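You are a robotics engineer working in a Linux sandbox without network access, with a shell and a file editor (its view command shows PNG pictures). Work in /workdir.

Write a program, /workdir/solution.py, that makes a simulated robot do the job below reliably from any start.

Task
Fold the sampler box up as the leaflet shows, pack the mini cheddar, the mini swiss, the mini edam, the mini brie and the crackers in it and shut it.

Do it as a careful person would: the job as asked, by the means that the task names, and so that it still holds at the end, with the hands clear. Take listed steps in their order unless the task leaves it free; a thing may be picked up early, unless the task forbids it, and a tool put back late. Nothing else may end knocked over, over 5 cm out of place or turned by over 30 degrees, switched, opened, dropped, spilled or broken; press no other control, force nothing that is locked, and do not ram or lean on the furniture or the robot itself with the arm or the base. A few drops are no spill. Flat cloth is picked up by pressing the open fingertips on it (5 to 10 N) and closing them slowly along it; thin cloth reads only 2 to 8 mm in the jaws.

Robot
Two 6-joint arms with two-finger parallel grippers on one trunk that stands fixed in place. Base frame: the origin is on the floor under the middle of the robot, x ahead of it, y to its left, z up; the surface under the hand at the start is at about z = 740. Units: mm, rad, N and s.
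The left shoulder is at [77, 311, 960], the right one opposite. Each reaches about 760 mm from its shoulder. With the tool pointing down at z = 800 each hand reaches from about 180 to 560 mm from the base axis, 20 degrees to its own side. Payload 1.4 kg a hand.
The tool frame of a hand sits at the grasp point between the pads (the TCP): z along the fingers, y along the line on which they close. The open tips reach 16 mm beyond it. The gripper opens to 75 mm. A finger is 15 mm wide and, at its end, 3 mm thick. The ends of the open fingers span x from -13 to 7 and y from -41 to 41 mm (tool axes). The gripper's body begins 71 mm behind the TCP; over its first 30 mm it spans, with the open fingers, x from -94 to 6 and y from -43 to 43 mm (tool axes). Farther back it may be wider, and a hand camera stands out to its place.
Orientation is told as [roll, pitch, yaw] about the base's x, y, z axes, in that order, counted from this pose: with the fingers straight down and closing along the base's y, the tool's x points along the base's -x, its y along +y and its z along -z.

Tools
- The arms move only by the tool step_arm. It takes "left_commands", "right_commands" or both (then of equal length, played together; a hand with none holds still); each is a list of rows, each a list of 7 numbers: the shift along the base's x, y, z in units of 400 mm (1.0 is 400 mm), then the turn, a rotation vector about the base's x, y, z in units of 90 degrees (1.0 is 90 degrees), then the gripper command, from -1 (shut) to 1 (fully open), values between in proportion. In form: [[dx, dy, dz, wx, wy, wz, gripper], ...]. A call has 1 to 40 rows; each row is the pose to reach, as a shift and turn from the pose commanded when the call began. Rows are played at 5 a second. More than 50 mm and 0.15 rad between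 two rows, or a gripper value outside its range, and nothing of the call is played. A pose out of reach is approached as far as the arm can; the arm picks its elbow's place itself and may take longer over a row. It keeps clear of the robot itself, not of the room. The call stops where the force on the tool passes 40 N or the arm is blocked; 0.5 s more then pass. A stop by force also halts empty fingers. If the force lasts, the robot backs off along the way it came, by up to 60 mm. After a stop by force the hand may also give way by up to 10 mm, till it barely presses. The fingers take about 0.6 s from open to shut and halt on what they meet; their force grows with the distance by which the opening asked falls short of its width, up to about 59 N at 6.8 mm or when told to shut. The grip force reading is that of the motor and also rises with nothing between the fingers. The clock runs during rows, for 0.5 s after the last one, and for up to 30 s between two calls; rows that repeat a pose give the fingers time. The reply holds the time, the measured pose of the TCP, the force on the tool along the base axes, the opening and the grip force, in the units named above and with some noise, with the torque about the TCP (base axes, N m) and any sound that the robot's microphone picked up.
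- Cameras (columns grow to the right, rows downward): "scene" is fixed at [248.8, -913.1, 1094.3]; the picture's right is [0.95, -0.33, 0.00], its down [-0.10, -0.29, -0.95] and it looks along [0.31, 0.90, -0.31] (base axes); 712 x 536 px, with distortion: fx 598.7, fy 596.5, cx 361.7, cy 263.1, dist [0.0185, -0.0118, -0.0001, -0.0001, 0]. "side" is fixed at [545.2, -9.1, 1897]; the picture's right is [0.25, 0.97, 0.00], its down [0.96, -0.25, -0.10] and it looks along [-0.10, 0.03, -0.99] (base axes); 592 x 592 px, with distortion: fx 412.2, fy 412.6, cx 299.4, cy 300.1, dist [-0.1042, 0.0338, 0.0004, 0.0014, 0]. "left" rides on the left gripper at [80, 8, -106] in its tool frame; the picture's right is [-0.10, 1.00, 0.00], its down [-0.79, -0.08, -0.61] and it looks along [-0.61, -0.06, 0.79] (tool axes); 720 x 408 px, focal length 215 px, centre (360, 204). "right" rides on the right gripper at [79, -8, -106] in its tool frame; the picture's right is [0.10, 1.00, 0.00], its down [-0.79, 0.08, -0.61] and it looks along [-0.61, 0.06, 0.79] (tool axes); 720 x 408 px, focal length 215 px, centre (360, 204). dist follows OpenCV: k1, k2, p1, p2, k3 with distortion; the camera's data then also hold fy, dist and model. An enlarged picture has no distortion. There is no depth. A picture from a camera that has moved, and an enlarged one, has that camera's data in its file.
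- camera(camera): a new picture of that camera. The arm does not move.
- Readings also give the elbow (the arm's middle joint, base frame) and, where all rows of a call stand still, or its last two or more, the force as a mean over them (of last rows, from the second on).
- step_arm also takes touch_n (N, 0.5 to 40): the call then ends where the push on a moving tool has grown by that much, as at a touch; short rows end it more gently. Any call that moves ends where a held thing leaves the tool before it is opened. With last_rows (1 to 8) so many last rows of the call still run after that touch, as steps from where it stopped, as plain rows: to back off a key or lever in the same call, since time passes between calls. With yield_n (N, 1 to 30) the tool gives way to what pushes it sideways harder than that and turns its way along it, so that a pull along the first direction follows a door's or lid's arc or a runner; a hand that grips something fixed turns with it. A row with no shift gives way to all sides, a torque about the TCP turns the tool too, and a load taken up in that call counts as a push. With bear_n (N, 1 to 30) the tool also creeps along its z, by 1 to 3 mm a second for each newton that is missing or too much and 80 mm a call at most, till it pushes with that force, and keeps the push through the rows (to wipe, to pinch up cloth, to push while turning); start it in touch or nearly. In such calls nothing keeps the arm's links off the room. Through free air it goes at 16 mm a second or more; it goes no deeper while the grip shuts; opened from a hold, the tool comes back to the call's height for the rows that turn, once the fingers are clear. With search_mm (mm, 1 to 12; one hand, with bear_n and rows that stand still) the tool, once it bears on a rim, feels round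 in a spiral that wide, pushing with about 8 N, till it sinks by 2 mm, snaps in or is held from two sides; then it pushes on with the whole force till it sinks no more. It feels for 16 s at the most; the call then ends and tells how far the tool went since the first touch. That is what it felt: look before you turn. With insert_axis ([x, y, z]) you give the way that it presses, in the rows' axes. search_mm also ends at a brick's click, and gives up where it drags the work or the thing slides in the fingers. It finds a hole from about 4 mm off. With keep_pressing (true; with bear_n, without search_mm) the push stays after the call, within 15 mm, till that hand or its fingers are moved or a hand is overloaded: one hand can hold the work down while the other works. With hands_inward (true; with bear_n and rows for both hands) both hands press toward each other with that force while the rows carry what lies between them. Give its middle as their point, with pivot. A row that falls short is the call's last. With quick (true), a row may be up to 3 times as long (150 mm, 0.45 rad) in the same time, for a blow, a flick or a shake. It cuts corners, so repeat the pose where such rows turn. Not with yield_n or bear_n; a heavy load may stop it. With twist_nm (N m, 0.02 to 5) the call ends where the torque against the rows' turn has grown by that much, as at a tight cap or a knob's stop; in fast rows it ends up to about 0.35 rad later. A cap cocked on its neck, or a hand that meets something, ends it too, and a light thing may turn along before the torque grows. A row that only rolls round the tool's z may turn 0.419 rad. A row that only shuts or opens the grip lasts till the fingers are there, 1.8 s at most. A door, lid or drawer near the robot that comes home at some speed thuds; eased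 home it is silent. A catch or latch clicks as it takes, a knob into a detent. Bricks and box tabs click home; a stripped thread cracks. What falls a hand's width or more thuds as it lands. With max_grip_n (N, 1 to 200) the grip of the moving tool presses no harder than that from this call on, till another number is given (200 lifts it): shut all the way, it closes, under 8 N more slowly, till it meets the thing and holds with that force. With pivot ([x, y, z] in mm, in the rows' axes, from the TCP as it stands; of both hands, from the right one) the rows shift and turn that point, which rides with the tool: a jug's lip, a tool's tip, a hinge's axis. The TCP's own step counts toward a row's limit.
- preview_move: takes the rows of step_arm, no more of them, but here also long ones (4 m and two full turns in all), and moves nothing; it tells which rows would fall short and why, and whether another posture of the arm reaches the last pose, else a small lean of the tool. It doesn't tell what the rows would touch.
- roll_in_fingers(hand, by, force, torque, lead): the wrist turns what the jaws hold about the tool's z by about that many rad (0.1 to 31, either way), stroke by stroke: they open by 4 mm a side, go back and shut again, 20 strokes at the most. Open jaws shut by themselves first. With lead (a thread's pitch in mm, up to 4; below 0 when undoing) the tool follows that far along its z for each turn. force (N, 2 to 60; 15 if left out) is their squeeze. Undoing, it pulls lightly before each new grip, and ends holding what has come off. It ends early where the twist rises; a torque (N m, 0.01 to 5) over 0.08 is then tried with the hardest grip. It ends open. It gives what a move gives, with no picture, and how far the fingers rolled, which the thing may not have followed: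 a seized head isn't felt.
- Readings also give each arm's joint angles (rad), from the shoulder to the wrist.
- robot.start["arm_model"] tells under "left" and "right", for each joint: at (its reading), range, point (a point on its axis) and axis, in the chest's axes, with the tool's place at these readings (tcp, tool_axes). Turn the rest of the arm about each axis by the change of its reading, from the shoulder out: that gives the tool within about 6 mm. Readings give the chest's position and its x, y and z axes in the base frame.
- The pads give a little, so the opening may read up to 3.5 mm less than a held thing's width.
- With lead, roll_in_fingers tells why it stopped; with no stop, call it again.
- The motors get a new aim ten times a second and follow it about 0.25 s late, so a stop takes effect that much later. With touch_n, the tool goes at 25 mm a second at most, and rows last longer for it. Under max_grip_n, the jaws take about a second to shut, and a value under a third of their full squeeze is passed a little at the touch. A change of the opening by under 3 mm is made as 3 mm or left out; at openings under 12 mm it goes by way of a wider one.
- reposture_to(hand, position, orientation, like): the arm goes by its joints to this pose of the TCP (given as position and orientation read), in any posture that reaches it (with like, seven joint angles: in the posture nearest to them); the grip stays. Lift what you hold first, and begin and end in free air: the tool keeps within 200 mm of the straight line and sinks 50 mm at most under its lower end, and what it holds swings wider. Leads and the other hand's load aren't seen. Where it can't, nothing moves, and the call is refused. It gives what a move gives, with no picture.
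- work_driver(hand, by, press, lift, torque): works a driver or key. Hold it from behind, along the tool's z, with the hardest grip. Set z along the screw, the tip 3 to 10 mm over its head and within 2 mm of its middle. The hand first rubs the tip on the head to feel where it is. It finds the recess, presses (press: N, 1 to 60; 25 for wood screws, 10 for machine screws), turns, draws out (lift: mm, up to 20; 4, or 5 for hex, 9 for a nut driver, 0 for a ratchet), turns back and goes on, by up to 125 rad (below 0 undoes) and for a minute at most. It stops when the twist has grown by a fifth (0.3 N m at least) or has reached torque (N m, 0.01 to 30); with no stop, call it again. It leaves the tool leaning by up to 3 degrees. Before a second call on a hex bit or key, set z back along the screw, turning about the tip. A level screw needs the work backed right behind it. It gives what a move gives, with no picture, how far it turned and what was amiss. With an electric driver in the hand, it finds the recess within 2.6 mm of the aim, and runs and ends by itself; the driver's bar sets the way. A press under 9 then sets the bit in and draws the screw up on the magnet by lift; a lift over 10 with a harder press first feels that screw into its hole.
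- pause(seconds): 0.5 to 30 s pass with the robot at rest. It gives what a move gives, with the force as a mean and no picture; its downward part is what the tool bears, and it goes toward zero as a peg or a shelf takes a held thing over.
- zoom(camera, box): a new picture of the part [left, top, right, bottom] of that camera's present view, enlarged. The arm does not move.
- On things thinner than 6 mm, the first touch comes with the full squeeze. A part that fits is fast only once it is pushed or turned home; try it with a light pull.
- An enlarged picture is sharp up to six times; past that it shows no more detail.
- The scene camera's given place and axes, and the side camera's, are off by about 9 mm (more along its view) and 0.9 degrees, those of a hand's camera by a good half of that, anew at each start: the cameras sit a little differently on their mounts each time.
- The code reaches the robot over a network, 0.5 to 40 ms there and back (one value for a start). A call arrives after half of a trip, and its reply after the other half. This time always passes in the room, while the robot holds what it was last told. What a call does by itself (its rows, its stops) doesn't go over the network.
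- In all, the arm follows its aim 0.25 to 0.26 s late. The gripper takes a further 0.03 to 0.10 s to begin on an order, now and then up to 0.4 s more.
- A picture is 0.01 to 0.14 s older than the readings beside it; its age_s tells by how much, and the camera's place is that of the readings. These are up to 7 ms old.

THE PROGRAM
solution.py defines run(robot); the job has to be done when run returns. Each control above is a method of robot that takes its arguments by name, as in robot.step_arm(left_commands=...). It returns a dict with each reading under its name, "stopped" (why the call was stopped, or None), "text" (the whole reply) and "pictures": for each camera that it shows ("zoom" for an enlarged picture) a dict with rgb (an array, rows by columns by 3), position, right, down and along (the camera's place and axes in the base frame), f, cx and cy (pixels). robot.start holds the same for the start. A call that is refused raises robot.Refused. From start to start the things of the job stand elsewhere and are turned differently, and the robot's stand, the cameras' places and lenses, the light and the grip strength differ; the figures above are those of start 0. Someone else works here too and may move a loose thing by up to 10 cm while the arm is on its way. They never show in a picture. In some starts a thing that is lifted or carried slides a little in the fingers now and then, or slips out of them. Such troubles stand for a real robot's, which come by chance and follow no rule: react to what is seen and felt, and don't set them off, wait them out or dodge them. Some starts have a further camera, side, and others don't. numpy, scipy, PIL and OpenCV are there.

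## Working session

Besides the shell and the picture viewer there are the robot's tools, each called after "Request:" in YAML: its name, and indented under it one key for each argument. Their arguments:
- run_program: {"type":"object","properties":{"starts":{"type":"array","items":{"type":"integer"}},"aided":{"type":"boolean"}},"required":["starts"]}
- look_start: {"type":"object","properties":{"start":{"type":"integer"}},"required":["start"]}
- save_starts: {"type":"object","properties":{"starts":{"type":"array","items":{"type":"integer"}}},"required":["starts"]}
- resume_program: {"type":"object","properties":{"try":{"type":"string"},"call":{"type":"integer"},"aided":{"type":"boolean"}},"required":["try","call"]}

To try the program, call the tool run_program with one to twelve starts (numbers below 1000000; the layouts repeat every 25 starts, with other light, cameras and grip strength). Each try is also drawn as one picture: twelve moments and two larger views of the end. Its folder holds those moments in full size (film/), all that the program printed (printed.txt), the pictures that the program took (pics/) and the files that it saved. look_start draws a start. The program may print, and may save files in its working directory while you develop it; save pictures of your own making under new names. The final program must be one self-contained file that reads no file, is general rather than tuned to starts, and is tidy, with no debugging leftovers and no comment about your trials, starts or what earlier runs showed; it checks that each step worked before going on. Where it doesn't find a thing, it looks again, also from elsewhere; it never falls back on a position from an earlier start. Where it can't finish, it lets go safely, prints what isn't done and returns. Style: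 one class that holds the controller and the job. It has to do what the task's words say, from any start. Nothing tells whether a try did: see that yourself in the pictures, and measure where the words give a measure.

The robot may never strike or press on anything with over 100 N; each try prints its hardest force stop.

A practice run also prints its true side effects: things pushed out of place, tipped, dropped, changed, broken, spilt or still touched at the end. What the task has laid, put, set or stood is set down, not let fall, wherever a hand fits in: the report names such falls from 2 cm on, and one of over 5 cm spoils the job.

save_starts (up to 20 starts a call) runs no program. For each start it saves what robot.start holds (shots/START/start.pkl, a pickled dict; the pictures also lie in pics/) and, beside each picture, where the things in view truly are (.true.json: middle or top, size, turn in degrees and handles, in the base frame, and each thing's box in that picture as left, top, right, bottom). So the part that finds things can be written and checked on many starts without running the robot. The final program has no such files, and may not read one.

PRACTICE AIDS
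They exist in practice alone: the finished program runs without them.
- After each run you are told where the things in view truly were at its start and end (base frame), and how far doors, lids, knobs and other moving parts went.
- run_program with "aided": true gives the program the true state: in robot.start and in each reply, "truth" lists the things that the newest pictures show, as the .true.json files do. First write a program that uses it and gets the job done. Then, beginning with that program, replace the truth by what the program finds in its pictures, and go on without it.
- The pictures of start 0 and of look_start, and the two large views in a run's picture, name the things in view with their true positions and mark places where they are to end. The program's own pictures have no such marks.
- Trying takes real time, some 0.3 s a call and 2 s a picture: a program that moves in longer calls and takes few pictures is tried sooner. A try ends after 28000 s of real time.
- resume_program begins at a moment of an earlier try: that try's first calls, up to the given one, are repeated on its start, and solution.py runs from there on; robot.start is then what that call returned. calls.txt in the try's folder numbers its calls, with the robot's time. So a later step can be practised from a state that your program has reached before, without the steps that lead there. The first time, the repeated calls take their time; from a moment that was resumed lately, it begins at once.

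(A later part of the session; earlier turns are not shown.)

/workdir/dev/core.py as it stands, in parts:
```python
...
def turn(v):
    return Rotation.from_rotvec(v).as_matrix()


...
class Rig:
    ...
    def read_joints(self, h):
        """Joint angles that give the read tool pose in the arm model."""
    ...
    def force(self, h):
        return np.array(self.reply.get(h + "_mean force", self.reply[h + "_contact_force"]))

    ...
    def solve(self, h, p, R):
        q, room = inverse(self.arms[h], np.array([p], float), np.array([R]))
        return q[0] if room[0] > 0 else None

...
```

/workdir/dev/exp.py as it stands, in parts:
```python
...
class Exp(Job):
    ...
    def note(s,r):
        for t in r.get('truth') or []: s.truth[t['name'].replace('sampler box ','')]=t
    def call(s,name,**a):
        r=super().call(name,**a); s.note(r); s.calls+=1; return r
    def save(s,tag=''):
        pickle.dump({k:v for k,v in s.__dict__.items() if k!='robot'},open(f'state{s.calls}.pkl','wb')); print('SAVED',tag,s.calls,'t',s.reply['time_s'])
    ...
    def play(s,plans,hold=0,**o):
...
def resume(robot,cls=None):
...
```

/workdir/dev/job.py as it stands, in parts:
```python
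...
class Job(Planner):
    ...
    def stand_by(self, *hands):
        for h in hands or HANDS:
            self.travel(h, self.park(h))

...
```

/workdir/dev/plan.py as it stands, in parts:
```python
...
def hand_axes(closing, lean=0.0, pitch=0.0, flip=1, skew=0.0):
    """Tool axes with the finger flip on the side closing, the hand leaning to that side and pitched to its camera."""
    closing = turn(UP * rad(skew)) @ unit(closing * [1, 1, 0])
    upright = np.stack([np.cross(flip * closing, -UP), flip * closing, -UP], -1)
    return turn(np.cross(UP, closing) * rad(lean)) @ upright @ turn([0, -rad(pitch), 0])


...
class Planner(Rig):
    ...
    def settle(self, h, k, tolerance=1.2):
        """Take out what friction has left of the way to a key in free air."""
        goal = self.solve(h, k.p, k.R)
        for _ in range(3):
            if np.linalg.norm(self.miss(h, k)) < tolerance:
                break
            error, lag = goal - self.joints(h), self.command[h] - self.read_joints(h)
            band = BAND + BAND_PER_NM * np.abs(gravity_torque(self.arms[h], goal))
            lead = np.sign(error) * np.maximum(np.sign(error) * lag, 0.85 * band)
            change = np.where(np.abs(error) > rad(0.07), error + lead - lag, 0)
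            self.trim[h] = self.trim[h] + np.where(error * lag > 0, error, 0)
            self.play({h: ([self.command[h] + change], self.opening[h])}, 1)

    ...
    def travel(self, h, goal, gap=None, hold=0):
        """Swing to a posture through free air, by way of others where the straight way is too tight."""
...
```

```bash
cd /workdir; cat dev/job.py; cat dev/exp.py
```

```text
from plan import *

# Panels that are first lifted off the table: length, and the stretch of the crease where the fingers fit.
FLAT_FOLDS = {"side": (53.3, (-80, 80)), "wing": (45.0, (220, 312)), "flap": (44.5, (-65, 65)), "inner": (51.3, (-22, 22))}
CREASE_MOMENT = 265.0
EAR_MOMENT = 66.0


def spread(values, weight=0.0, best=0.0):
    return {v: weight * abs(v - best) for v in values}


def best_of(options):
    return max(options, key=lambda o: merit(o.margin) - o.cost, default=None)


def rest_angle(folded):
    return max(0.0, min(0.58 * (folded - 11), 0.54 * folded))


class Job(Planner):
    watch = 0

    def crease(self, name, along, **angles):
        """A point on a crease, the way out along the flat panel and the way that the panel folds."""
        panel = PANELS[name]
        R, t = self.frames(**angles)[panel.parent]
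        return t + R @ (panel.point + np.abs(panel.axis) * along), R @ np.cross(UP, panel.axis), R[:, 2]

    def pin_options(self, h, panel, spots, force=22.0):
        R, t = self.frames()[panel]

        def family(spot, heading, pitch):
            axes, point = hand_axes(turn(UP * rad(heading))[0], pitch=pitch), t + R @ [*spot, 2.5]
            touch = (low_corner(pitch), 0)
            return [key(point + 65 * UP, axes, 40, touch=touch), key(point + 6 * UP, axes, 40, step=18, touch=touch),
                    key(point - UP, axes, 40, step=4, touch=touch), key(point, axes, 40, -force * UP, touch=touch)]

        spots = {spot: cost for spot, cost in spots.items() if (t + R @ [*spot, 0])[0] > self.table_edge + 30}
        return self.options(h, family, {"spot": spots, "heading": spread(range(0, 360, 24)),
                                        "pitch": spread((-15, 0, 15, 30), 0.008)}, ("base", "lid", "back"), 300)

    def pinch_options(self, h, name, top):
        """One fingertip holds the card down by a crease, the other nips the panel's edge and lifts it."""
        length, (first, last) = FLAT_FOLDS[name.strip("+-")]
        inside = (75 - length) / 2 + 3

        def family(along, flip, pitch):
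            origin, out, up = hinges[along]
            touch, inner = (low_corner(pitch), -flip), origin - inside * out + 2.5 * up

            def pose(angle, lift, force, outer_force, gap=None, **more):
                c, s = np.cos(rad(angle)), np.sin(rad(angle))
                span = origin + (length * c + 0.5 * s) * out + (length * s - 0.5 * c) * up - inner
                R = hand_axes(out, -np.degrees(np.arctan2(span @ up, span @ out)), pitch, flip)
                return key(inner + lift * up, R, gap or np.linalg.norm(span), -(force + outer_force) * up, touch=touch,
                           angles={name: angle}, couple=np.cross(span, -outer_force * up), **more)

            return ([pose(0, 65, 0, 0, 75), pose(0, 6, 0, 0, 75, step=18), pose(0, -2, 0, 0, 75, step=3),
                     pose(0, 0, 22, 5, 75), pose(0, 0, 22, 5, opening=0)]
                    + [pose(angle, 0, 28, -min(angle / 15, 1) * CREASE_MOMENT / length, opening=0)
                       for angle in (2, 5, 9, 15, *np.linspace(15, top, 4)[1:])]
                    + [pose(top / 2, 0, 15, 0, opening=0), pose(top / 2, 0, 4, 0, 75), pose(top / 2, 65, 0, 0, 75, step=18)])

        hinges = {along: self.crease(name, along) for along in np.linspace(first, last, 5)}
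        hinges = {along: (origin, out, up) for along, (origin, out, up) in hinges.items()
                  if (origin - inside * out)[0] > self.table_edge + 10
                  and not (origin + (length + 16) * out)[0] < self.table_edge < (origin + length * out)[0] + 4}
        return self.options(h, family, {"along": spread(hinges, 0.001), "flip": spread((1, -1)),
                                        "pitch": spread((-15, 0, 15, 30), 0.03)}, (name, PANELS[name].parent, "front"))

    def edge_key(self, name, edge, angles, R, gap, touch, force, depth, clear=0.0, step=6.0, slope=0.0):
        """The finger, reaching depth past a panel's edge (a point of it), pushes on its outer face."""
        axes, origin = self.frames(**angles)[name]
        normal, radial = axes[:, 2], axes @ np.cross(UP, PANELS[name].axis)
        across, corner = np.cross(radial, normal), origin + axes @ [*edge, -CARD / 2]
        down = turn(across * rad(-slope)) @ unit(R[:, 2] - across * (R[:, 2] @ across))
        facing = np.cross(down, across)
        if down @ normal > 0:
            down, facing = -radial, normal
        slant = max(np.arccos(np.clip(facing @ normal, -1, 1)) - rad(25), 0)
        return key(corner + depth * down - clear * facing, R, gap, force * (normal - np.tan(slant) * radial), step, touch, angles)

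    def fold_options(self, h, name, top):
        """A pad under a lifted edge pushes the panel over to top degrees and eases it back."""
        length, (first, last) = FLAT_FOLDS[name.strip("+-")]
        panel, start = PANELS[name], self.angles[name]
        out = self.crease(name, 0)[1]

        def family(along, flip, skew, lean, pitch):
            edge = (panel.point + np.abs(panel.axis) * along + length * np.cross(UP, panel.axis))[:2]
            depth = np.clip((length * np.sin(rad(start)) - 2) / np.cos(rad(lean)), 4, 10)

            def pose(angle, force, **more):
                R = hand_axes(out, np.interp(angle, [60, 130], [lean, np.clip(lean, 0, 12) if top < 150 else 10]), pitch, flip, skew)
                return self.edge_key(name, edge, {name: angle}, R, 34, (low_corner(pitch), flip), force, depth, **more)

            near, away = pose(start, 0, clear=9, step=18), pose(rest_angle(top), 0, clear=8, step=12)
            return ([raised(near, 65), near, pose(start, 0, step=4)]
                    + [pose(angle, min((angle - start) / 12, 1) * CREASE_MOMENT / (length - depth * (angle > 60)))
                       for angle in (start + 6, *np.linspace(start + 14, top, 8))]
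                    + [pose(0.75 * top, 1.5, step=12), away, raised(away, 45)])

        return self.options(h, family, {"along": spread(np.linspace(first, last, 5), 0.001), "flip": spread((1, -1)),
                                        "skew": spread((-20, 0, 20), 0.02), "lean": spread((-5, 5, 15, 28), 0.03, 28),
                                        "pitch": spread((-15, 0, 15, 30), 0.012)}, (name,))

    def ear_options(self, h, name, top):
        """One finger sweeps an ear inward; the other, outside the wall, pinches it on to top degrees."""
        side, sx, sy = PANELS[name].parent, (1 if "+" in name else -1), (1 if "b" in name else -1)
        out = self.crease(side, 0)[1]

        def family(lean, pitch, flip, skew):
            R = hand_axes(out, lean, pitch, flip, skew)
            leading = R[:, 0] @ self.frames()["base"][0][:, 1] * sy < 0
            touch, wall = (5 if leading else min(-18 + 0.4 * pitch, -5), -flip), 90 - lean

            def pose(angle, wall, gap=75, clear=3.0, force=0.0, **more):
                angles = {name: angle, side: wall}
                axes, origin = self.frames(**angles)[name]
                point = origin + axes @ [sx * 129.0, sy * 132.0, -CARD / 2 - clear]
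                return key(point, R, gap, force * axes[:, 2], touch=touch, angles=angles, **more)

            def pinch(angle, gap, **more):
                axes, origin = self.frames(**{side: wall})[side]
                point = origin + axes @ [sx * 129.0, sy * (98.2 - 34 * abs(np.cos(rad(angle)))), -CARD / 2]
                return key(point, R, gap, touch=(touch[0], flip), angles={name: angle, side: wall}, **more)

            rest, first = self.angles[side], self.angles[name]
            near = pose(first, rest, clear=20, step=15)
            closed = 2 * CARD + 34 * np.sin(rad(top))
            away = raised(pinch(120, 75, step=10), 0, 20 * out)
            return ([raised(near, 50), near, pose(first, rest, clear=9)]
                    + [pose(angle, rest + 5, clear=np.interp(angle, [0, 90, 120], [9, 4, 0]), force=1.5, step=8)
                       for angle in np.linspace(first, 120, 7)[1:]]
                    + [pinch(125, 36), pinch(top, closed, opening=0 if top > 160 else None),
                       pinch(120, 40), away, raised(away, 50)])

        return self.options(h, family, {"lean": spread((-10, 0, 10, 20), 0.02, 15), "pitch": spread((-15, 0, 15, 30), 0.015),
                                        "flip": spread((1, -1)), "skew": spread((-15, 0, 15), 0.04)}, (name, side))

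    def begin(self, option):
        """Bring the hand to the stroke's second key, just clear of the work."""
        h, keys = option.hand, option.keys
        self.travel(h, option.q[0], keys[0].gap)
        self.follow({h: keys[1:2]}, 1)
        before = self.miss(h, keys[1])
        self.settle(h, keys[1])
        self.say("  settle", before, self.miss(h, keys[1]))

    def withdraw(self, h, shift=(0, 0, 65), gap=None):
        p, R = self.pose(h)
        gap = self.opening[h] if gap is None else gap
        tip = p + R[:, 2] * TIP
        self.follow({h: [key(tip, R, gap), key(tip + shift, R, gap, step=20)]})

    def stand_by(self, *hands):
        for h in hands or HANDS:
            self.travel(h, self.park(h))

    def lift(self, name, top=40):
        stroke = best_of([o for h in HANDS for o in self.pinch_options(h, name, top)])
        self.chosen("lift " + name, stroke)
        h = stroke.hand
        self.begin(stroke)
        self.follow({h: stroke.keys[2:4]}, 1)
        self.follow({h: stroke.keys[4:5]}, 4, max_grip_n=15)
        self.run_keys(h, stroke.keys[5:], self.watch)
        self.stand_by(h)

    def pinned(self, tag, strokes, panel, spots, cost=None, force=22.0):
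        """The best stroke, of either hand, with the other hand holding the panel down."""
        pairs = []
        for h in HANDS:
            options = strokes(h)
            pairs.append(self.best_pair(options, options and self.pin_options(OTHER[h], panel, spots, force), cost))
        score, stroke, pin = max(pairs, key=lambda pair: pair[0])
        self.chosen(f"{tag} {score:.1f}", stroke, pin)
        self.travel(pin.hand, pin.q[0], pin.keys[0].gap)
        self.follow({pin.hand: pin.keys[1:]})
        self.begin(stroke)
        return stroke, pin

    def fold(self, name, top):
        panel = PANELS[name]
        across, middle = np.cross(UP, panel.axis)[:2], np.array([0, 251.0 * (panel.parent == "lid")])
        spots = {tuple(int(v) for v in middle + a * across + b * np.abs(panel.axis[:2])): 0.002 * (10 - a)
                 for a in (-55, -20, 10) for b in (-70, -35, 0, 35, 70)}

        def cost(stroke, pin):
            return 0.5 * ((stroke.pick["along"] - np.abs(panel.axis[:2]) @ pin.pick["spot"]) / 90) ** 2

        stroke, pin = self.pinned("fold " + name, lambda h: self.fold_options(h, name, top), panel.parent, spots, cost)
        self.run_keys(stroke.hand, stroke.keys[2:], self.watch)
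        self.angles[name] = rest_angle(top)
        self.withdraw(pin.hand)
        self.stand_by(stroke.hand, pin.hand)

    def fold_ear(self, name, top):
        spots = [(x, y) for x in (-50, 0, 50) for y in (-60, 0, 60)]
        stroke, pin = self.pinned("ear " + name, lambda h: self.ear_options(h, name, top), "base", dict.fromkeys(spots, 0), force=10)
        self.run_keys(stroke.hand, stroke.keys[2:-3], self.watch, hold=3, max_grip_n=7)
        self.run_keys(stroke.hand, stroke.keys[-3:], self.watch)
        self.angles[name] = rest_angle(top)
        self.withdraw(pin.hand)
        self.stand_by(stroke.hand, pin.hand)

    def drag(self, goal, force=7.0):
        """Slide the blank to a place, with a hand pressing on either end."""
        change = goal - self.place
        change[2] = (change[2] + np.pi) % (2 * np.pi) - np.pi
        places = self.place + np.linspace(0, 1, 5)[:, None] * change
        front = "left" if np.cos(self.place[2]) < 0 else "right"
        strokes = {}
        for h, ys in ((front, (-128, -70)), (OTHER[front], (310, 250, 190))):
            def family(x, y, heading, pitch):
                keys, touch = [], (low_corner(pitch), 0)
                for place in places:
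                    frame, origin = box_frame(place)
                    R, point = hand_axes(frame @ turn(UP * rad(heading))[0], pitch=pitch), origin + frame @ [x, y, 4]
                    way = np.r_[change[:2], 0] + change[2] * np.cross(UP, point - origin)
                    keys.append(key(point, R, 40, force * (0.6 * unit(way) - UP), 9, touch))
                first, last = (key(k.p + k.R @ k.offset, k.R, 40, touch=touch) for k in (keys[0], keys[-1]))
                return [raised(first, 65), raised(first, 6), raised(first, -1), *keys, last, raised(last, 65)]

            supported = [x for x in (-50, 0, 50) if all((origin + frame @ [x, y, 0])[0] > self.table_edge + 35
                                                        for frame, origin in map(box_frame, places) for y in ys)]
            strokes[h] = best_of(self.options(h, family, {"x": spread(supported, 0.002), "y": spread(ys, 0.003, ys[0]),
                                                          "heading": spread(range(0, 360, 30)),
                                                          "pitch": spread((-15, 0, 15, 30), 0.008)}, tuple(PANELS)))
        self.chosen("drag", *strokes.values())
        for h, stroke in strokes.items():
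            self.travel(h, stroke.q[0], 40)
        self.follow({h: stroke.keys[1:-2] for h, stroke in strokes.items()}, 1)
        self.say("  miss", [self.miss(h, stroke.keys[-3]) for h, stroke in strokes.items()])
        for h in HANDS:
            self.withdraw(h)
        self.place = goal
        self.stand_by()


def raised(k, height, shift=0.0):
    return SimpleNamespace(**{**vars(k), "p": k.p + height * UP + shift, "step": 18.0})
from job import *
import pickle,os,time
np.set_printoptions(precision=1,suppress=True,linewidth=200)
TRUE={'front wall':'front','wall top':'top','inner wall':'inner','back wall':'back','lid':'lid','lid flap':'flap',
 'right side':'side+','left side':'side-','right front ear':'fear+','left front ear':'fear-','right back ear':'bear+','left back ear':'bear-','right lid wing':'wing+','left lid wing':'wing-'}
class Exp(Job):
    def __init__(s,robot,state=None):
        s.truth={}; s.calls=0
        if state:
            s.__dict__.update(pickle.load(open(state,'rb'))); s.robot=robot
            st=robot.start; robot.start=s.start0; [s.__dict__.setdefault(n,{h:np.zeros(6) for h in HANDS}) for n in ('pushes','trim')]
            if 'left_position' in st: s.reply=st
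        else:
            super().__init__(robot); s.start0=robot.start
        s.note(robot.start if not state else st)
    def note(s,r):
        for t in r.get('truth') or []: s.truth[t['name'].replace('sampler box ','')]=t
    def call(s,name,**a):
        r=super().call(name,**a); s.note(r); s.calls+=1; return r
    def save(s,tag=''):
        pickle.dump({k:v for k,v in s.__dict__.items() if k!='robot'},open(f'state{s.calls}.pkl','wb')); print('SAVED',tag,s.calls,'t',s.reply['time_s'])
    def tang(s): return ' '.join(f"{TRUE[n]}={t['now']:.0f}" for n,t in s.truth.items() if 'now' in t and abs(t['now'])>.6)
    def tbox(s):
        T=s.truth['sampler box']; return f"box {T['centre']} {T['yaw']} tilt {T['tilt']}"
    def use_truth(s):
        T=s.truth['sampler box']; s.place=np.array([*T['centre'][:2],rad(T['yaw'])])
    def P(s,*p): F,o=box_frame(s.place); return o+F@np.array(p,float)
    def D(s,*d): return box_frame(s.place)[0]@np.array(d,float)
    def inb(s,p): F,o=box_frame(s.place); return F.T@(p-o)
    def snap(s,cam,c,r):
        return s.look_close(cam,[s.P(*(np.array(c)+d)) for d in r*np.vstack([np.eye(3),-np.eye(3)])*[1,1,.6]],0)
    def say(s,*a): print(*a)
    def chosen(s,tag,*os): print(tag,*(f"{o.hand} {o.margin:.1f} "+str({k:(v if isinstance(v,tuple) else round(float(v))) for k,v in o.pick.items()}).replace("'","") for o in os if o))
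    def probe(s,h,k,cam=None):
        p=k.p+k.R@k.offset; s.look_close(cam or h,[p+d for d in 45*np.vstack([np.eye(3),-np.eye(3)])],0); s.snap('side',s.inb(p),90); F=box_frame(s.place)[0]
        print('  ',{n:round(float(v)) for n,v in k.angles.items()},'miss',F.T@s.miss(h,k),'F',F.T@s.force(h),'gap %.0f'%s.gap(h),' '.join(f"{TRUE[n]}={t['now']:.0f}" for n,t in s.truth.items() if TRUE.get(n) in k.angles),s.reply.get('sound') or '')
    def run_keys(s,h,keys,every=0,hold=0,**o):
        n=every or len(keys)
        for i in range(0,len(keys),n):
            s.follow({h:keys[i:i+n]},hold=1 if every else hold,**o)
            if every: s.probe(h,keys[i:i+n][-1])
    def play(s,plans,hold=0,**o):
        args={}
        for h,(q,g) in plans.items():
            n=max(len(x[0]) for x in plans.values()); qq=q[np.minimum(np.linspace(0,n-1,min(n,24)).astype(int),len(q)-1)]
            (p0,R0),(p,R)=(forward(s.nominal[h],x)[:2] for x in (s.command[h],qq))
            args[h+'_commands']=np.c_[(p-p0)/400,running_turns(R@R0.T)/(np.pi/2),np.zeros(len(p))].tolist()
        t=s.call('preview_move',**args)['text']
        if 'short' in t: print('PREVIEW',t[:200]); s.save('short'); raise SystemExit
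        return super().play(plans,hold,**o)
def resume(robot,cls=None):
    import glob
    st=robot.start; S=os.getcwd().split('_')[-1]
    if 'arm_model' in st and st.get('time_s',1)<.01: return (cls or Exp)(robot)
    for f in sorted(glob.glob(f'/workdir/runs/*_{S}/state*.pkl'))[::-1]:
        r=pickle.load(open(f,'rb'))['reply']
        if -.1<st['time_s']-r['time_s']<1.5 and ('left_position' not in st or np.abs(np.r_[r['left_position'],r['right_position']]-np.r_[st['left_position'],st['right_position']]).max()<1.5):
            return (cls or Exp)(robot,f)
    raise SystemExit('no state')
def _truth(s,cam='side'):
    s.snap(cam,(0,80,0),300); T=s.truth['sampler box']; true=np.array([*T['centre'][:2],rad(T['yaw'])])
    if not hasattr(s,'bias'): s.bias=s.place-true
    s.place=true+s.bias
    for n,t in s.truth.items():
        if 'now' in t and n in TRUE: s.angles[TRUE[n]]=t['now']
Exp.sync=_truth
def offline(path):
    class R: pass
    r=R(); r.start={}
    return Exp(r,path)

def _why(c,fn,*a,n=3):
    """explain the limits of the best few candidates"""
    orig=c.options
    def options(h,family,choices,touched=(),keep=40):
        picks=[dict(zip(choices,v)) for v in product(*choices.values())]; S=[family(**p) for p in picks]; out=[]
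        for p,keys in zip(picks,S):
            P,R,G,F=(np.array([getattr(k,x) for k in keys]) for x in ('p','R','gap','push')); q,room=inverse(c.arms[h],P,R); m={f'ik{room.argmin()}':room.min()/.12}
            if room.min()>-.15:
                ch=chest_room(arm_balls(c.arms[h],q+push_offsets(c.arms[h],q,F))); m['chest']=ch.min()/12; C,r=hand_balls(P,R,G); m['table']=(C[...,2]-r-TABLE)[:,~IS_TIP].min()/4
                for i,k in enumerate(keys):
                    for nm,f in c.frames(**k.angles).items():
                        d=block_room(panel_block(nm,f),C[i],r); m[f'{nm}@{i}']=(d[~IS_TIP].min()+7 if nm in touched else d.min())/4
            out.append((min(m.values()),p,sorted(m.items(),key=lambda x:x[1])[:3]))
        for m,p,w in sorted(out,key=lambda x:-x[0])[:n]: print('   ',h,*[f'{k}={v if isinstance(v,tuple) else round(float(v))}' for k,v in p.items()],'|',*[f'{k}:{v:.1f}' for k,v in w])
        return []
    c.options=options; fn(*a); del c.options
Exp.why=_why
```

```bash
cd /workdir; sed -i 's/self.play({h: (\[self.command\[h\] + change\], self.opening\[h\])}, 1)/self.play({h: (np.array([self.command[h] + change]), self.opening[h])}, 1)/' dev/plan.py; sed -i '/c.drag/d' solution.py; cat solution.py; grep -n "np.array(\[self.command" dev/plan.py; cat dev/crop.py
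```

```text
import sys
sys.path.insert(0,'/workdir/dev')
from exp import *
def run(robot):
    c=resume(robot); c.sync()
    def done(): c.sync(); print(c.tang(),c.tbox()); c.save()
    c.watch=4; c.lift('side+'); done()
    c.watch=3; c.fold('side-',130); done()
    c.fold('side+',130); done()
    c.fold_ear('fear+',135); done()
    c.fold_ear('bear+',175); done()
165:            self.play({h: (np.array([self.command[h] + change]), self.opening[h])}, 1)
import sys,cv2,numpy as np
# crop.py cols width frac files...  -> dev/m.png (central crop, tight tiles)
cols,w,fr=int(sys.argv[1]),int(sys.argv[2]),float(sys.argv[3]); T=[]
for f in sys.argv[4:]:
    im=cv2.imread(f); H,W=im.shape[:2]; a=min(W,int(W*fr)); b=min(H,int(a*.75)); im=im[(H-b)//2:(H+b)//2,(W-a)//2:(W+a)//2]
    im=cv2.resize(im,(w,int(w*b/a)),interpolation=cv2.INTER_AREA); t=np.zeros((int(w*.75),w,3),np.uint8); t[:im.shape[0]]=im[:t.shape[0]]
    cv2.putText(t,f.split('/')[-1][:-4],(3,12),0,.4,(0,255,255)); T.append(t)
while len(T)%cols: T.append(T[0]*0)
cv2.imwrite('/workdir/dev/m.png',np.vstack([np.hstack(T[i:i+cols]) for i in range(0,len(T),cols)]))
```

Request:
resume_program:
  try: "036_start22"
  call: 172
  aided: true

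```text
start 22: the program ran to its end; ended at 275 s after 110 calls; force stops 2, the hardest at 42 N; side effects: none; picture: runs/037_start22/film.png
truly, at the start (base frame, mm): sampler box middle [417.0, -21.0, 741.0], turned 174.0 degrees; mini cheddar middle [511.0, 260.0, 751.0], turned 85.0 degrees; sampler box inside top [417.0, -23.0, 743.0], turned 174.0 degrees; mini swiss middle [404.0, -555.0, 751.0], turned -16.0 degrees; mini edam middle [383.0, 271.0, 751.0], turned -17.0 degrees; mini brie middle [673.0, 206.0, 751.0], turned -32.0 degrees; crackers middle [508.0, -542.0, 751.0], turned 56.0 degrees; sampler box right front ear middle [307.0, 118.0, 741.0], turned to -0.0 degrees (shut 90.0, open 0.0); sampler box right side middle [294.0, -9.0, 741.0], turned to 0.0 degrees (shut 90.0, open 0.0); sampler box front wall middle [430.0, 107.0, 741.0], turned to -0.0 degrees (shut 90.0, open 0.0); sampler box wall top middle [432.0, 136.0, 741.0], turned to -0.0 degrees (shut 90.0, open 0.0); sampler box inner wall middle [435.0, 166.0, 741.0], turned to 0.0 degrees (shut 90.0, open 0.0); sampler box lid flap middle [380.0, -389.0, 741.0], turned to 0.0 degrees (shut 90.0, open 0.0); sampler box right back ear middle [282.0, -136.0, 741.0], turned to 0.0 degrees (shut 90.0, open 0.0); sampler box left front ear middle [552.0, 94.0, 741.0], turned to -0.0 degrees (shut 90.0, open 0.0); sampler box left side middle [539.0, -33.0, 741.0], turned to 0.0 degrees (shut 90.0, open 0.0)
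truly, at the end (base frame, mm): sampler box middle [474.0, -5.0, 742.0], turned 169.0 degrees; mini cheddar middle [511.0, 260.0, 751.0], turned 85.0 degrees; sampler box inside top [473.0, -7.0, 743.0], turned 169.0 degrees; mini swiss middle [404.0, -555.0, 751.0], turned -16.0 degrees; mini edam middle [383.0, 271.0, 751.0], turned -17.0 degrees; mini brie middle [673.0, 206.0, 751.0], turned -32.0 degrees; crackers middle [508.0, -542.0, 751.0], turned 56.0 degrees; sampler box left side middle [584.0, -27.0, 763.0], turned to 51.9 degrees (shut 90.0, open 0.0); sampler box back wall middle [448.0, -131.0, 742.0], turned to 0.0 degrees (shut 90.0, open 0.0); sampler box left back ear middle [559.0, -152.0, 762.0], turned to 0.0 degrees (shut 90.0, open 0.0); sampler box right side middle [353.0, 19.0, 746.0], turned to 9.4 degrees (shut 90.0, open 0.0); sampler box front wall middle [499.0, 121.0, 742.0], turned to -0.2 degrees (shut 90.0, open 0.0); sampler box right back ear middle [328.0, -106.0, 746.0], turned to 0.1 degrees (shut 90.0, open 0.0); sampler box left front ear middle [609.0, 98.0, 762.0], turned to -0.0 degrees (shut 90.0, open 0.0); sampler box wall top middle [505.0, 150.0, 742.0], turned to 1.1 degrees (shut 90.0, open 0.0); sampler box right front ear middle [378.0, 144.0, 746.0], turned to 0.6 degrees (shut 90.0, open 0.0)
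truly, parts that move: sampler box right front ear turns from 90 (shut) to 0 (open) degrees: -0 at the start, -0 to 0.7 on the way, 0.6 at the end; sampler box right side turns from 90 (shut) to 0 (open) degrees: 0 at the start, 0 to 27.4 on the way, 9.4 at the end; sampler box front wall turns from 90 (shut) to 0 (open) degrees: -0 at the start, -0.2 to -0 on the way, -0.2 at the end; sampler box wall top turns from 90 (shut) to 0 (open) degrees: -0 at the start, -0 to 1.1 on the way, 1.1 at the end; sampler box inner wall turns from 90 (shut) to 0 (open) degrees: 0 at the start, 0 to 4 on the way, 4 at the end; sampler box lid flap turns from 90 (shut) to 0 (open) degrees: 0 at the start, 0 to 14.2 on the way, 14.2 at the end; sampler box right back ear turns from 90 (shut) to 0 (open) degrees: 0 at the start, 0 to 0.2 on the way, 0.1 at the end; sampler box left front ear turns from 90 (shut) to 0 (open) degrees: -0 at the start, -0 to -0 on the way, -0 at the end
lift side+ right 1.9 {along: 40, flip: 1, pitch: 0}
  settle [-2.7 -4.4 -1.6] [-1.2 -3.  -2.8]
   {'side+': 15} miss [0.5 2.5 1.4] F [ 1.4  0.8 26.3] gap 64 side+=14 
   {'side+': 20} miss [-4.2  1.5 -0.7] F [-3.3 -0.8  9.5] gap 42 side+=12 
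   {'side+': 20} miss [ 1.9 -2.8 -2.4] F [-0.1 -0.1 -0.9] gap 75 side+=12 
side+=12 top=1 inner=4 flap=14 side-=10 box [401.0, 17.0, 741.0] 178.0 tilt 0
SAVED  202 t 181.7
fold side- 2.7 left 1.0 {along: -80, flip: -1, skew: 0, lean: 5, pitch: -15} right 2.7 {spot: (55, -35), heading: 120, pitch: -15}
  settle [-6.4  3.   0.5] [-2.   0.2 -0.1]
   {'side-': 24} miss [-2.2  3.6 -2.1] F [-8.4 -0.9 -1.8] gap 35 side-=17 
   {'side-': 70} miss [-16.7   3.4  -5.2] F [-8.   0.8 -2.3] gap 35 side-=49 
   {'side-': 115} miss [-13.7   5.3   0.6] F [-6.7 -1.   3.1] gap 35 side-=99 
   {'side-': 69} miss [-16.8   7.   -3. ] F [ 4.6 -0.3  0.7] gap 35 side-=52 
   {'side-': 69} miss [-18.9   6.9  -1.2] F [ 0.9  0.6 -0.9] gap 35 side-=52 
side+=12 top=1 inner=4 flap=14 side-=52 box [401.0, 17.0, 742.0] 178.0 tilt 0
SAVED  243 t 228.3
fold side+ 2.5 left 2.0 {along: -40, flip: -1, skew: 0, lean: 5, pitch: 30} right 2.6 {spot: (-55, 70), heading: 264, pitch: 0}
stopped: stopped in row 2 (left hand): the force on the tool passed its limit at 42 N (the readings are from after the stop); the commanded pose is now the measured one
  settle [-10.    7.4   1.6] [-9.2  6.7  2. ]
stopped: stopped in row 5 (left hand): the force on the tool passed its limit at 40 N (the readings are from after the stop); the commanded pose is now the measured one
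   {'side+': 26} miss [ 13.7   0.2 -12. ] F [ 2.9 -2.2  6.5] gap 35 side+=-0 
   {'side+': 70} miss [-34.2   3.6 -10.9] F [ 7.5 -3.2 -1.2] gap 35 side+=27 
   {'side+': 115} miss [-74.6  12.1   2.8] F [ 1.8 -1.2  0.1] gap 35 side+=9 
   {'side+': 69} miss [-37.2  12.3  -9.2] F [-1.8  1.3 -1. ] gap 35 side+=9 
   {'side+': 69} miss [-35.9  18.3  -7.5] F [-0.5 -0.5 -1.7] gap 35 side+=9 
PREVIEW right hand would fall short: row 1, 2, 3, 4, 5, 6, 7, 8, 9, 10, 11, 12, 13, 14, 15, 16, 17 (row 1: joint 4 at its end (1 is at the shoulder); short by 88.0 mm and 0.122 rad; another posture of the arm
SAVED short 282 t 275.0
```

```bash
cd /workdir; ls runs/037_start22/pics | grep png | tr '\n' ' '; sed -n 200,260p runs/037_start22/calls.txt | cut -c1-150 | tail -5; tail -42 runs/037_start22/calls.txt | cut -c1-170
```

```text
199_zoom.png 200_zoom.png 218_zoom.png 219_zoom.png 222_zoom.png 223_zoom.png 227_zoom.png 228_zoom.png 231_zoom.png 250_zoom.png 251_zoom.png 254_zoom.png 255_zoom.png 259_zoom.png 260_zoom.png 263_zoom.png 264_zoom.png 267_zoom.png 268_zoom.png 276_zoom.png 294_zoom.png 295_zoom.png 299_zoom.png 300_zoom.png 303_zoom.png 304_zoom.png 307_zoom.png 308_zoom.png 311_zoom.png 312_zoom.png 256 254.3 s preview_move
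257 255.3 s step_arm
258 255.4 s preview_move
259 256.7 s step_arm
260 256.7 s zoom
241 222.0 s preview_move
242 228.3 s step_arm
243 228.3 s zoom
244 239.7 s preview_move
245 244.1 s step_arm
246 244.1 s preview_move
247 246.4 s step_arm
248 246.4 s preview_move
249 250.9 s step_arm
250 250.9 s preview_move
251 252.5 s step_arm
252 252.5 s preview_move
253 253.4 s step_arm
254 253.4 s preview_move
255 254.3 s step_arm
256 254.3 s preview_move
257 255.3 s step_arm
258 255.4 s preview_move
259 256.7 s step_arm
260 256.7 s zoom
261 256.8 s zoom
262 256.8 s preview_move
263 260.1 s step_arm
264 260.1 s zoom
265 260.1 s zoom
266 260.2 s preview_move
267 262.5 s step_arm
268 262.5 s zoom
269 262.5 s zoom
270 262.5 s preview_move
271 266.6 s step_arm
272 266.7 s zoom
273 266.7 s zoom
274 266.7 s preview_move
275 268.2 s step_arm
276 268.2 s zoom
277 268.2 s zoom
278 268.3 s preview_move
279 270.2 s step_arm
280 270.2 s preview_move
281 275.0 s step_arm
282 275.0 s preview_move
```

View /workdir/runs/037_start22/film.png

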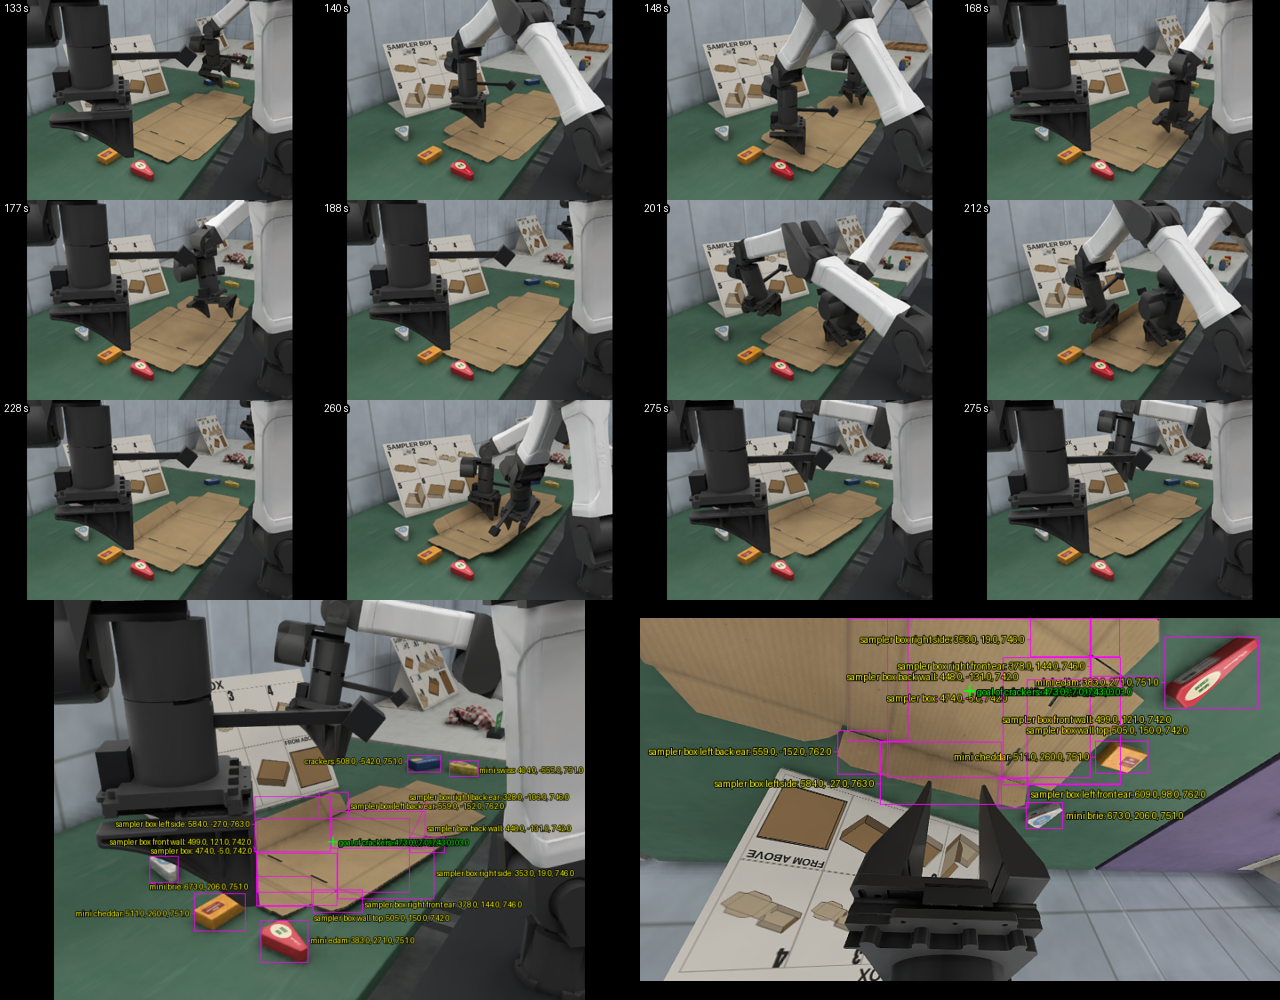

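```bash
cd /workdir; R=runs/037_start22/pics; python3 dev/crop.py 4 320 1 $R/{250,251,254,255,259,260,263,264,294,295,299,300}_zoom.png; ls runs/037_start22/film
```

```text
00_133s.png
01_140s.png
02_148s.png
03_168s.png
04_177s.png
05_188s.png
06_201s.png
07_212s.png
08_228s.png
09_260s.png
10_275s.png
11_275s.png
```

View /workdir/dev/m.png

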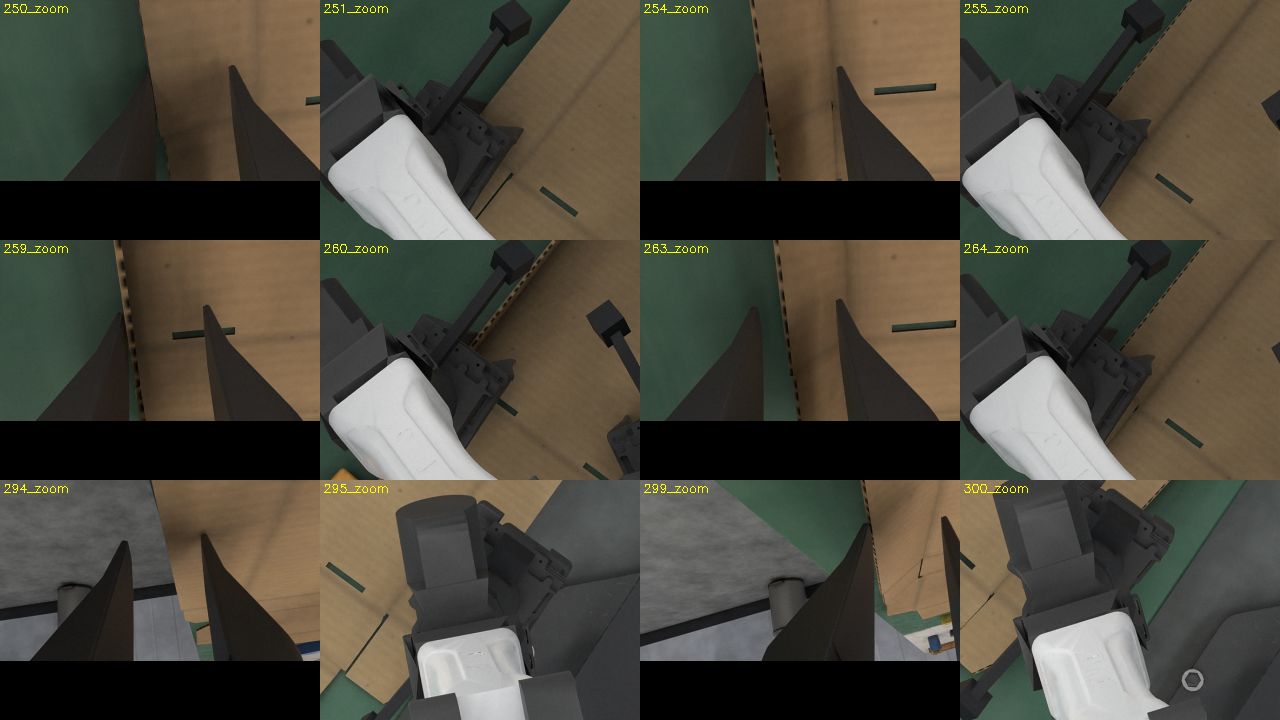

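```bash
cd /workdir
python3 - <<'E'
import re
s=open('dev/exp.py').read()
s=s.replace("""        r=super().call(name,**a); s.note(r); s.calls+=1; return r""","""        r=super().call(name,**a); s.note(r); s.calls+=1
        if name=='step_arm':
            with open('log.pkl','ab') as f: pickle.dump(dict(n=s.calls,t=r['time_s'],rows={h:len(a.get(h+'_commands',[])) for h in HANDS},**{h:dict(cmd=s.command[h].copy(),q=s.read_joints(h),F=s.force(h),gap=s.gap(h),push=s.pushes[h].copy(),trim=s.trim[h].copy()) for h in HANDS}),f)
        return r""")
s+='''
def logs(path):
    out=[]
    with open(path,'rb') as f:
        while True:
            try: out.append(pickle.load(f))
            except EOFError: return out
'''
open('dev/exp.py','w').write(s)
E
cat > solution.py <<'E'
import sys
sys.path.insert(0,'/workdir/dev')
from exp import *
def run(robot):
    c=resume(robot)
    # single joint staircases at two postures
    for h,p,R in (('left',[530,90,850],hand_axes(np.array([1.,0,0]),5,-15,-1)),('right',[300,-60,850],hand_axes(np.array([1.,0,0]),0,0,1))):
        q=c.solve(h,p,R)
        if q is None: R=R@turn(UP*np.pi); q=c.solve(h,p,R)
        c.travel(h,q,hold=2)
        base=c.command[h].copy(); sg=np.array([1,-1,1,-1,1,1])
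        for v in [.5,1,1.5,2,2.5,3,3.5,3.5,3,2.5,2,1.5,1,.5,0,-.5,-1,-1.5,-2,-2,-1,0,1,2,3,1,-1,-3,0,0]:
            Rig.play(c,{h:(np.array([base+rad(v)*sg]),75)})
        c.stand_by(h)
    c.save()
E
```

```text
(no output)
```

Request:
resume_program:
  try: "037_start22"
  call: 202
  aided: true

```text
start 22: the program ran to its end; ended at 244 s after 68 calls; force stops 0; side effects: none; picture: runs/038_start22/film.png
truly, at the start (base frame, mm): sampler box middle [417.0, -21.0, 741.0], turned 174.0 degrees; mini cheddar middle [511.0, 260.0, 751.0], turned 85.0 degrees; sampler box inside top [417.0, -23.0, 743.0], turned 174.0 degrees; mini swiss middle [404.0, -555.0, 751.0], turned -16.0 degrees; mini edam middle [383.0, 271.0, 751.0], turned -17.0 degrees; mini brie middle [673.0, 206.0, 751.0], turned -32.0 degrees; crackers middle [508.0, -542.0, 751.0], turned 56.0 degrees; sampler box right front ear middle [307.0, 118.0, 741.0], turned to -0.0 degrees (shut 90.0, open 0.0); sampler box right side middle [294.0, -9.0, 741.0], turned to 0.0 degrees (shut 90.0, open 0.0); sampler box front wall middle [430.0, 107.0, 741.0], turned to -0.0 degrees (shut 90.0, open 0.0); sampler box wall top middle [432.0, 136.0, 741.0], turned to -0.0 degrees (shut 90.0, open 0.0); sampler box inner wall middle [435.0, 166.0, 741.0], turned to 0.0 degrees (shut 90.0, open 0.0); sampler box lid flap middle [380.0, -389.0, 741.0], turned to 0.0 degrees (shut 90.0, open 0.0); sampler box right back ear middle [282.0, -136.0, 741.0], turned to 0.0 degrees (shut 90.0, open 0.0); sampler box left front ear middle [552.0, 94.0, 741.0], turned to -0.0 degrees (shut 90.0, open 0.0); sampler box left side middle [539.0, -33.0, 741.0], turned to 0.0 degrees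 (shut 90.0, open 0.0)
truly, at the end (base frame, mm): sampler box middle [401.0, 17.0, 741.0], turned 178.0 degrees; mini cheddar middle [511.0, 260.0, 751.0], turned 85.0 degrees; sampler box inside top [401.0, 15.0, 743.0], turned 178.0 degrees; mini swiss middle [404.0, -555.0, 751.0], turned -16.0 degrees; mini edam middle [383.0, 271.0, 751.0], turned -17.0 degrees; mini brie middle [673.0, 206.0, 751.0], turned -32.0 degrees; crackers middle [508.0, -542.0, 751.0], turned 56.0 degrees; sampler box lid flap middle [389.0, -352.0, 747.0], turned to 14.2 degrees (shut 90.0, open 0.0); sampler box right lid wing middle [280.0, -235.0, 742.0], turned to 0.1 degrees (shut 90.0, open 0.0); sampler box lid middle [393.0, -235.0, 741.0], turned to -0.0 degrees (shut 90.0, open 0.0); sampler box inner wall middle [407.0, 204.0, 744.0], turned to 4.0 degrees (shut 90.0, open 0.0); sampler box right front ear middle [283.0, 148.0, 747.0], turned to 0.0 degrees (shut 90.0, open 0.0); sampler box left lid wing middle [506.0, -242.0, 742.0], turned to 0.1 degrees (shut 90.0, open 0.0); sampler box wall top middle [406.0, 175.0, 742.0], turned to 1.0 degrees (shut 90.0, open 0.0); sampler box front wall middle [405.0, 145.0, 742.0], turned to 0.0 degrees (shut 90.0, open 0.0); sampler box right back ear middle [274.0, -107.0, 747.0], turned to 0.0 degrees (shut 90.0, open 0.0)
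truly, parts that move: sampler box right front ear turns from 90 (shut) to 0 (open) degrees: -0 at the start, -0 to -0 on the way, 0 at the end; sampler box right side turns from 90 (shut) to 0 (open) degrees: 0 at the start, 0 to 14.4 on the way, 11.7 at the end; sampler box front wall turns from 90 (shut) to 0 (open) degrees: -0 at the start, -0 to -0 on the way, 0 at the end; sampler box wall top turns from 90 (shut) to 0 (open) degrees: -0 at the start, -0 to 1 on the way, 1 at the end; sampler box inner wall turns from 90 (shut) to 0 (open) degrees: 0 at the start, 0 to 4 on the way, 4 at the end; sampler box lid flap turns from 90 (shut) to 0 (open) degrees: 0 at the start, 0 to 14.2 on the way, 14.2 at the end; sampler box right back ear turns from 90 (shut) to 0 (open) degrees: 0 at the start, 0 to 0 on the way, 0 at the end; sampler box left front ear turns from 90 (shut) to 0 (open) degrees: -0 at the start, -0 to -0 on the way, -0 at the end
SAVED  270 t 243.8
```

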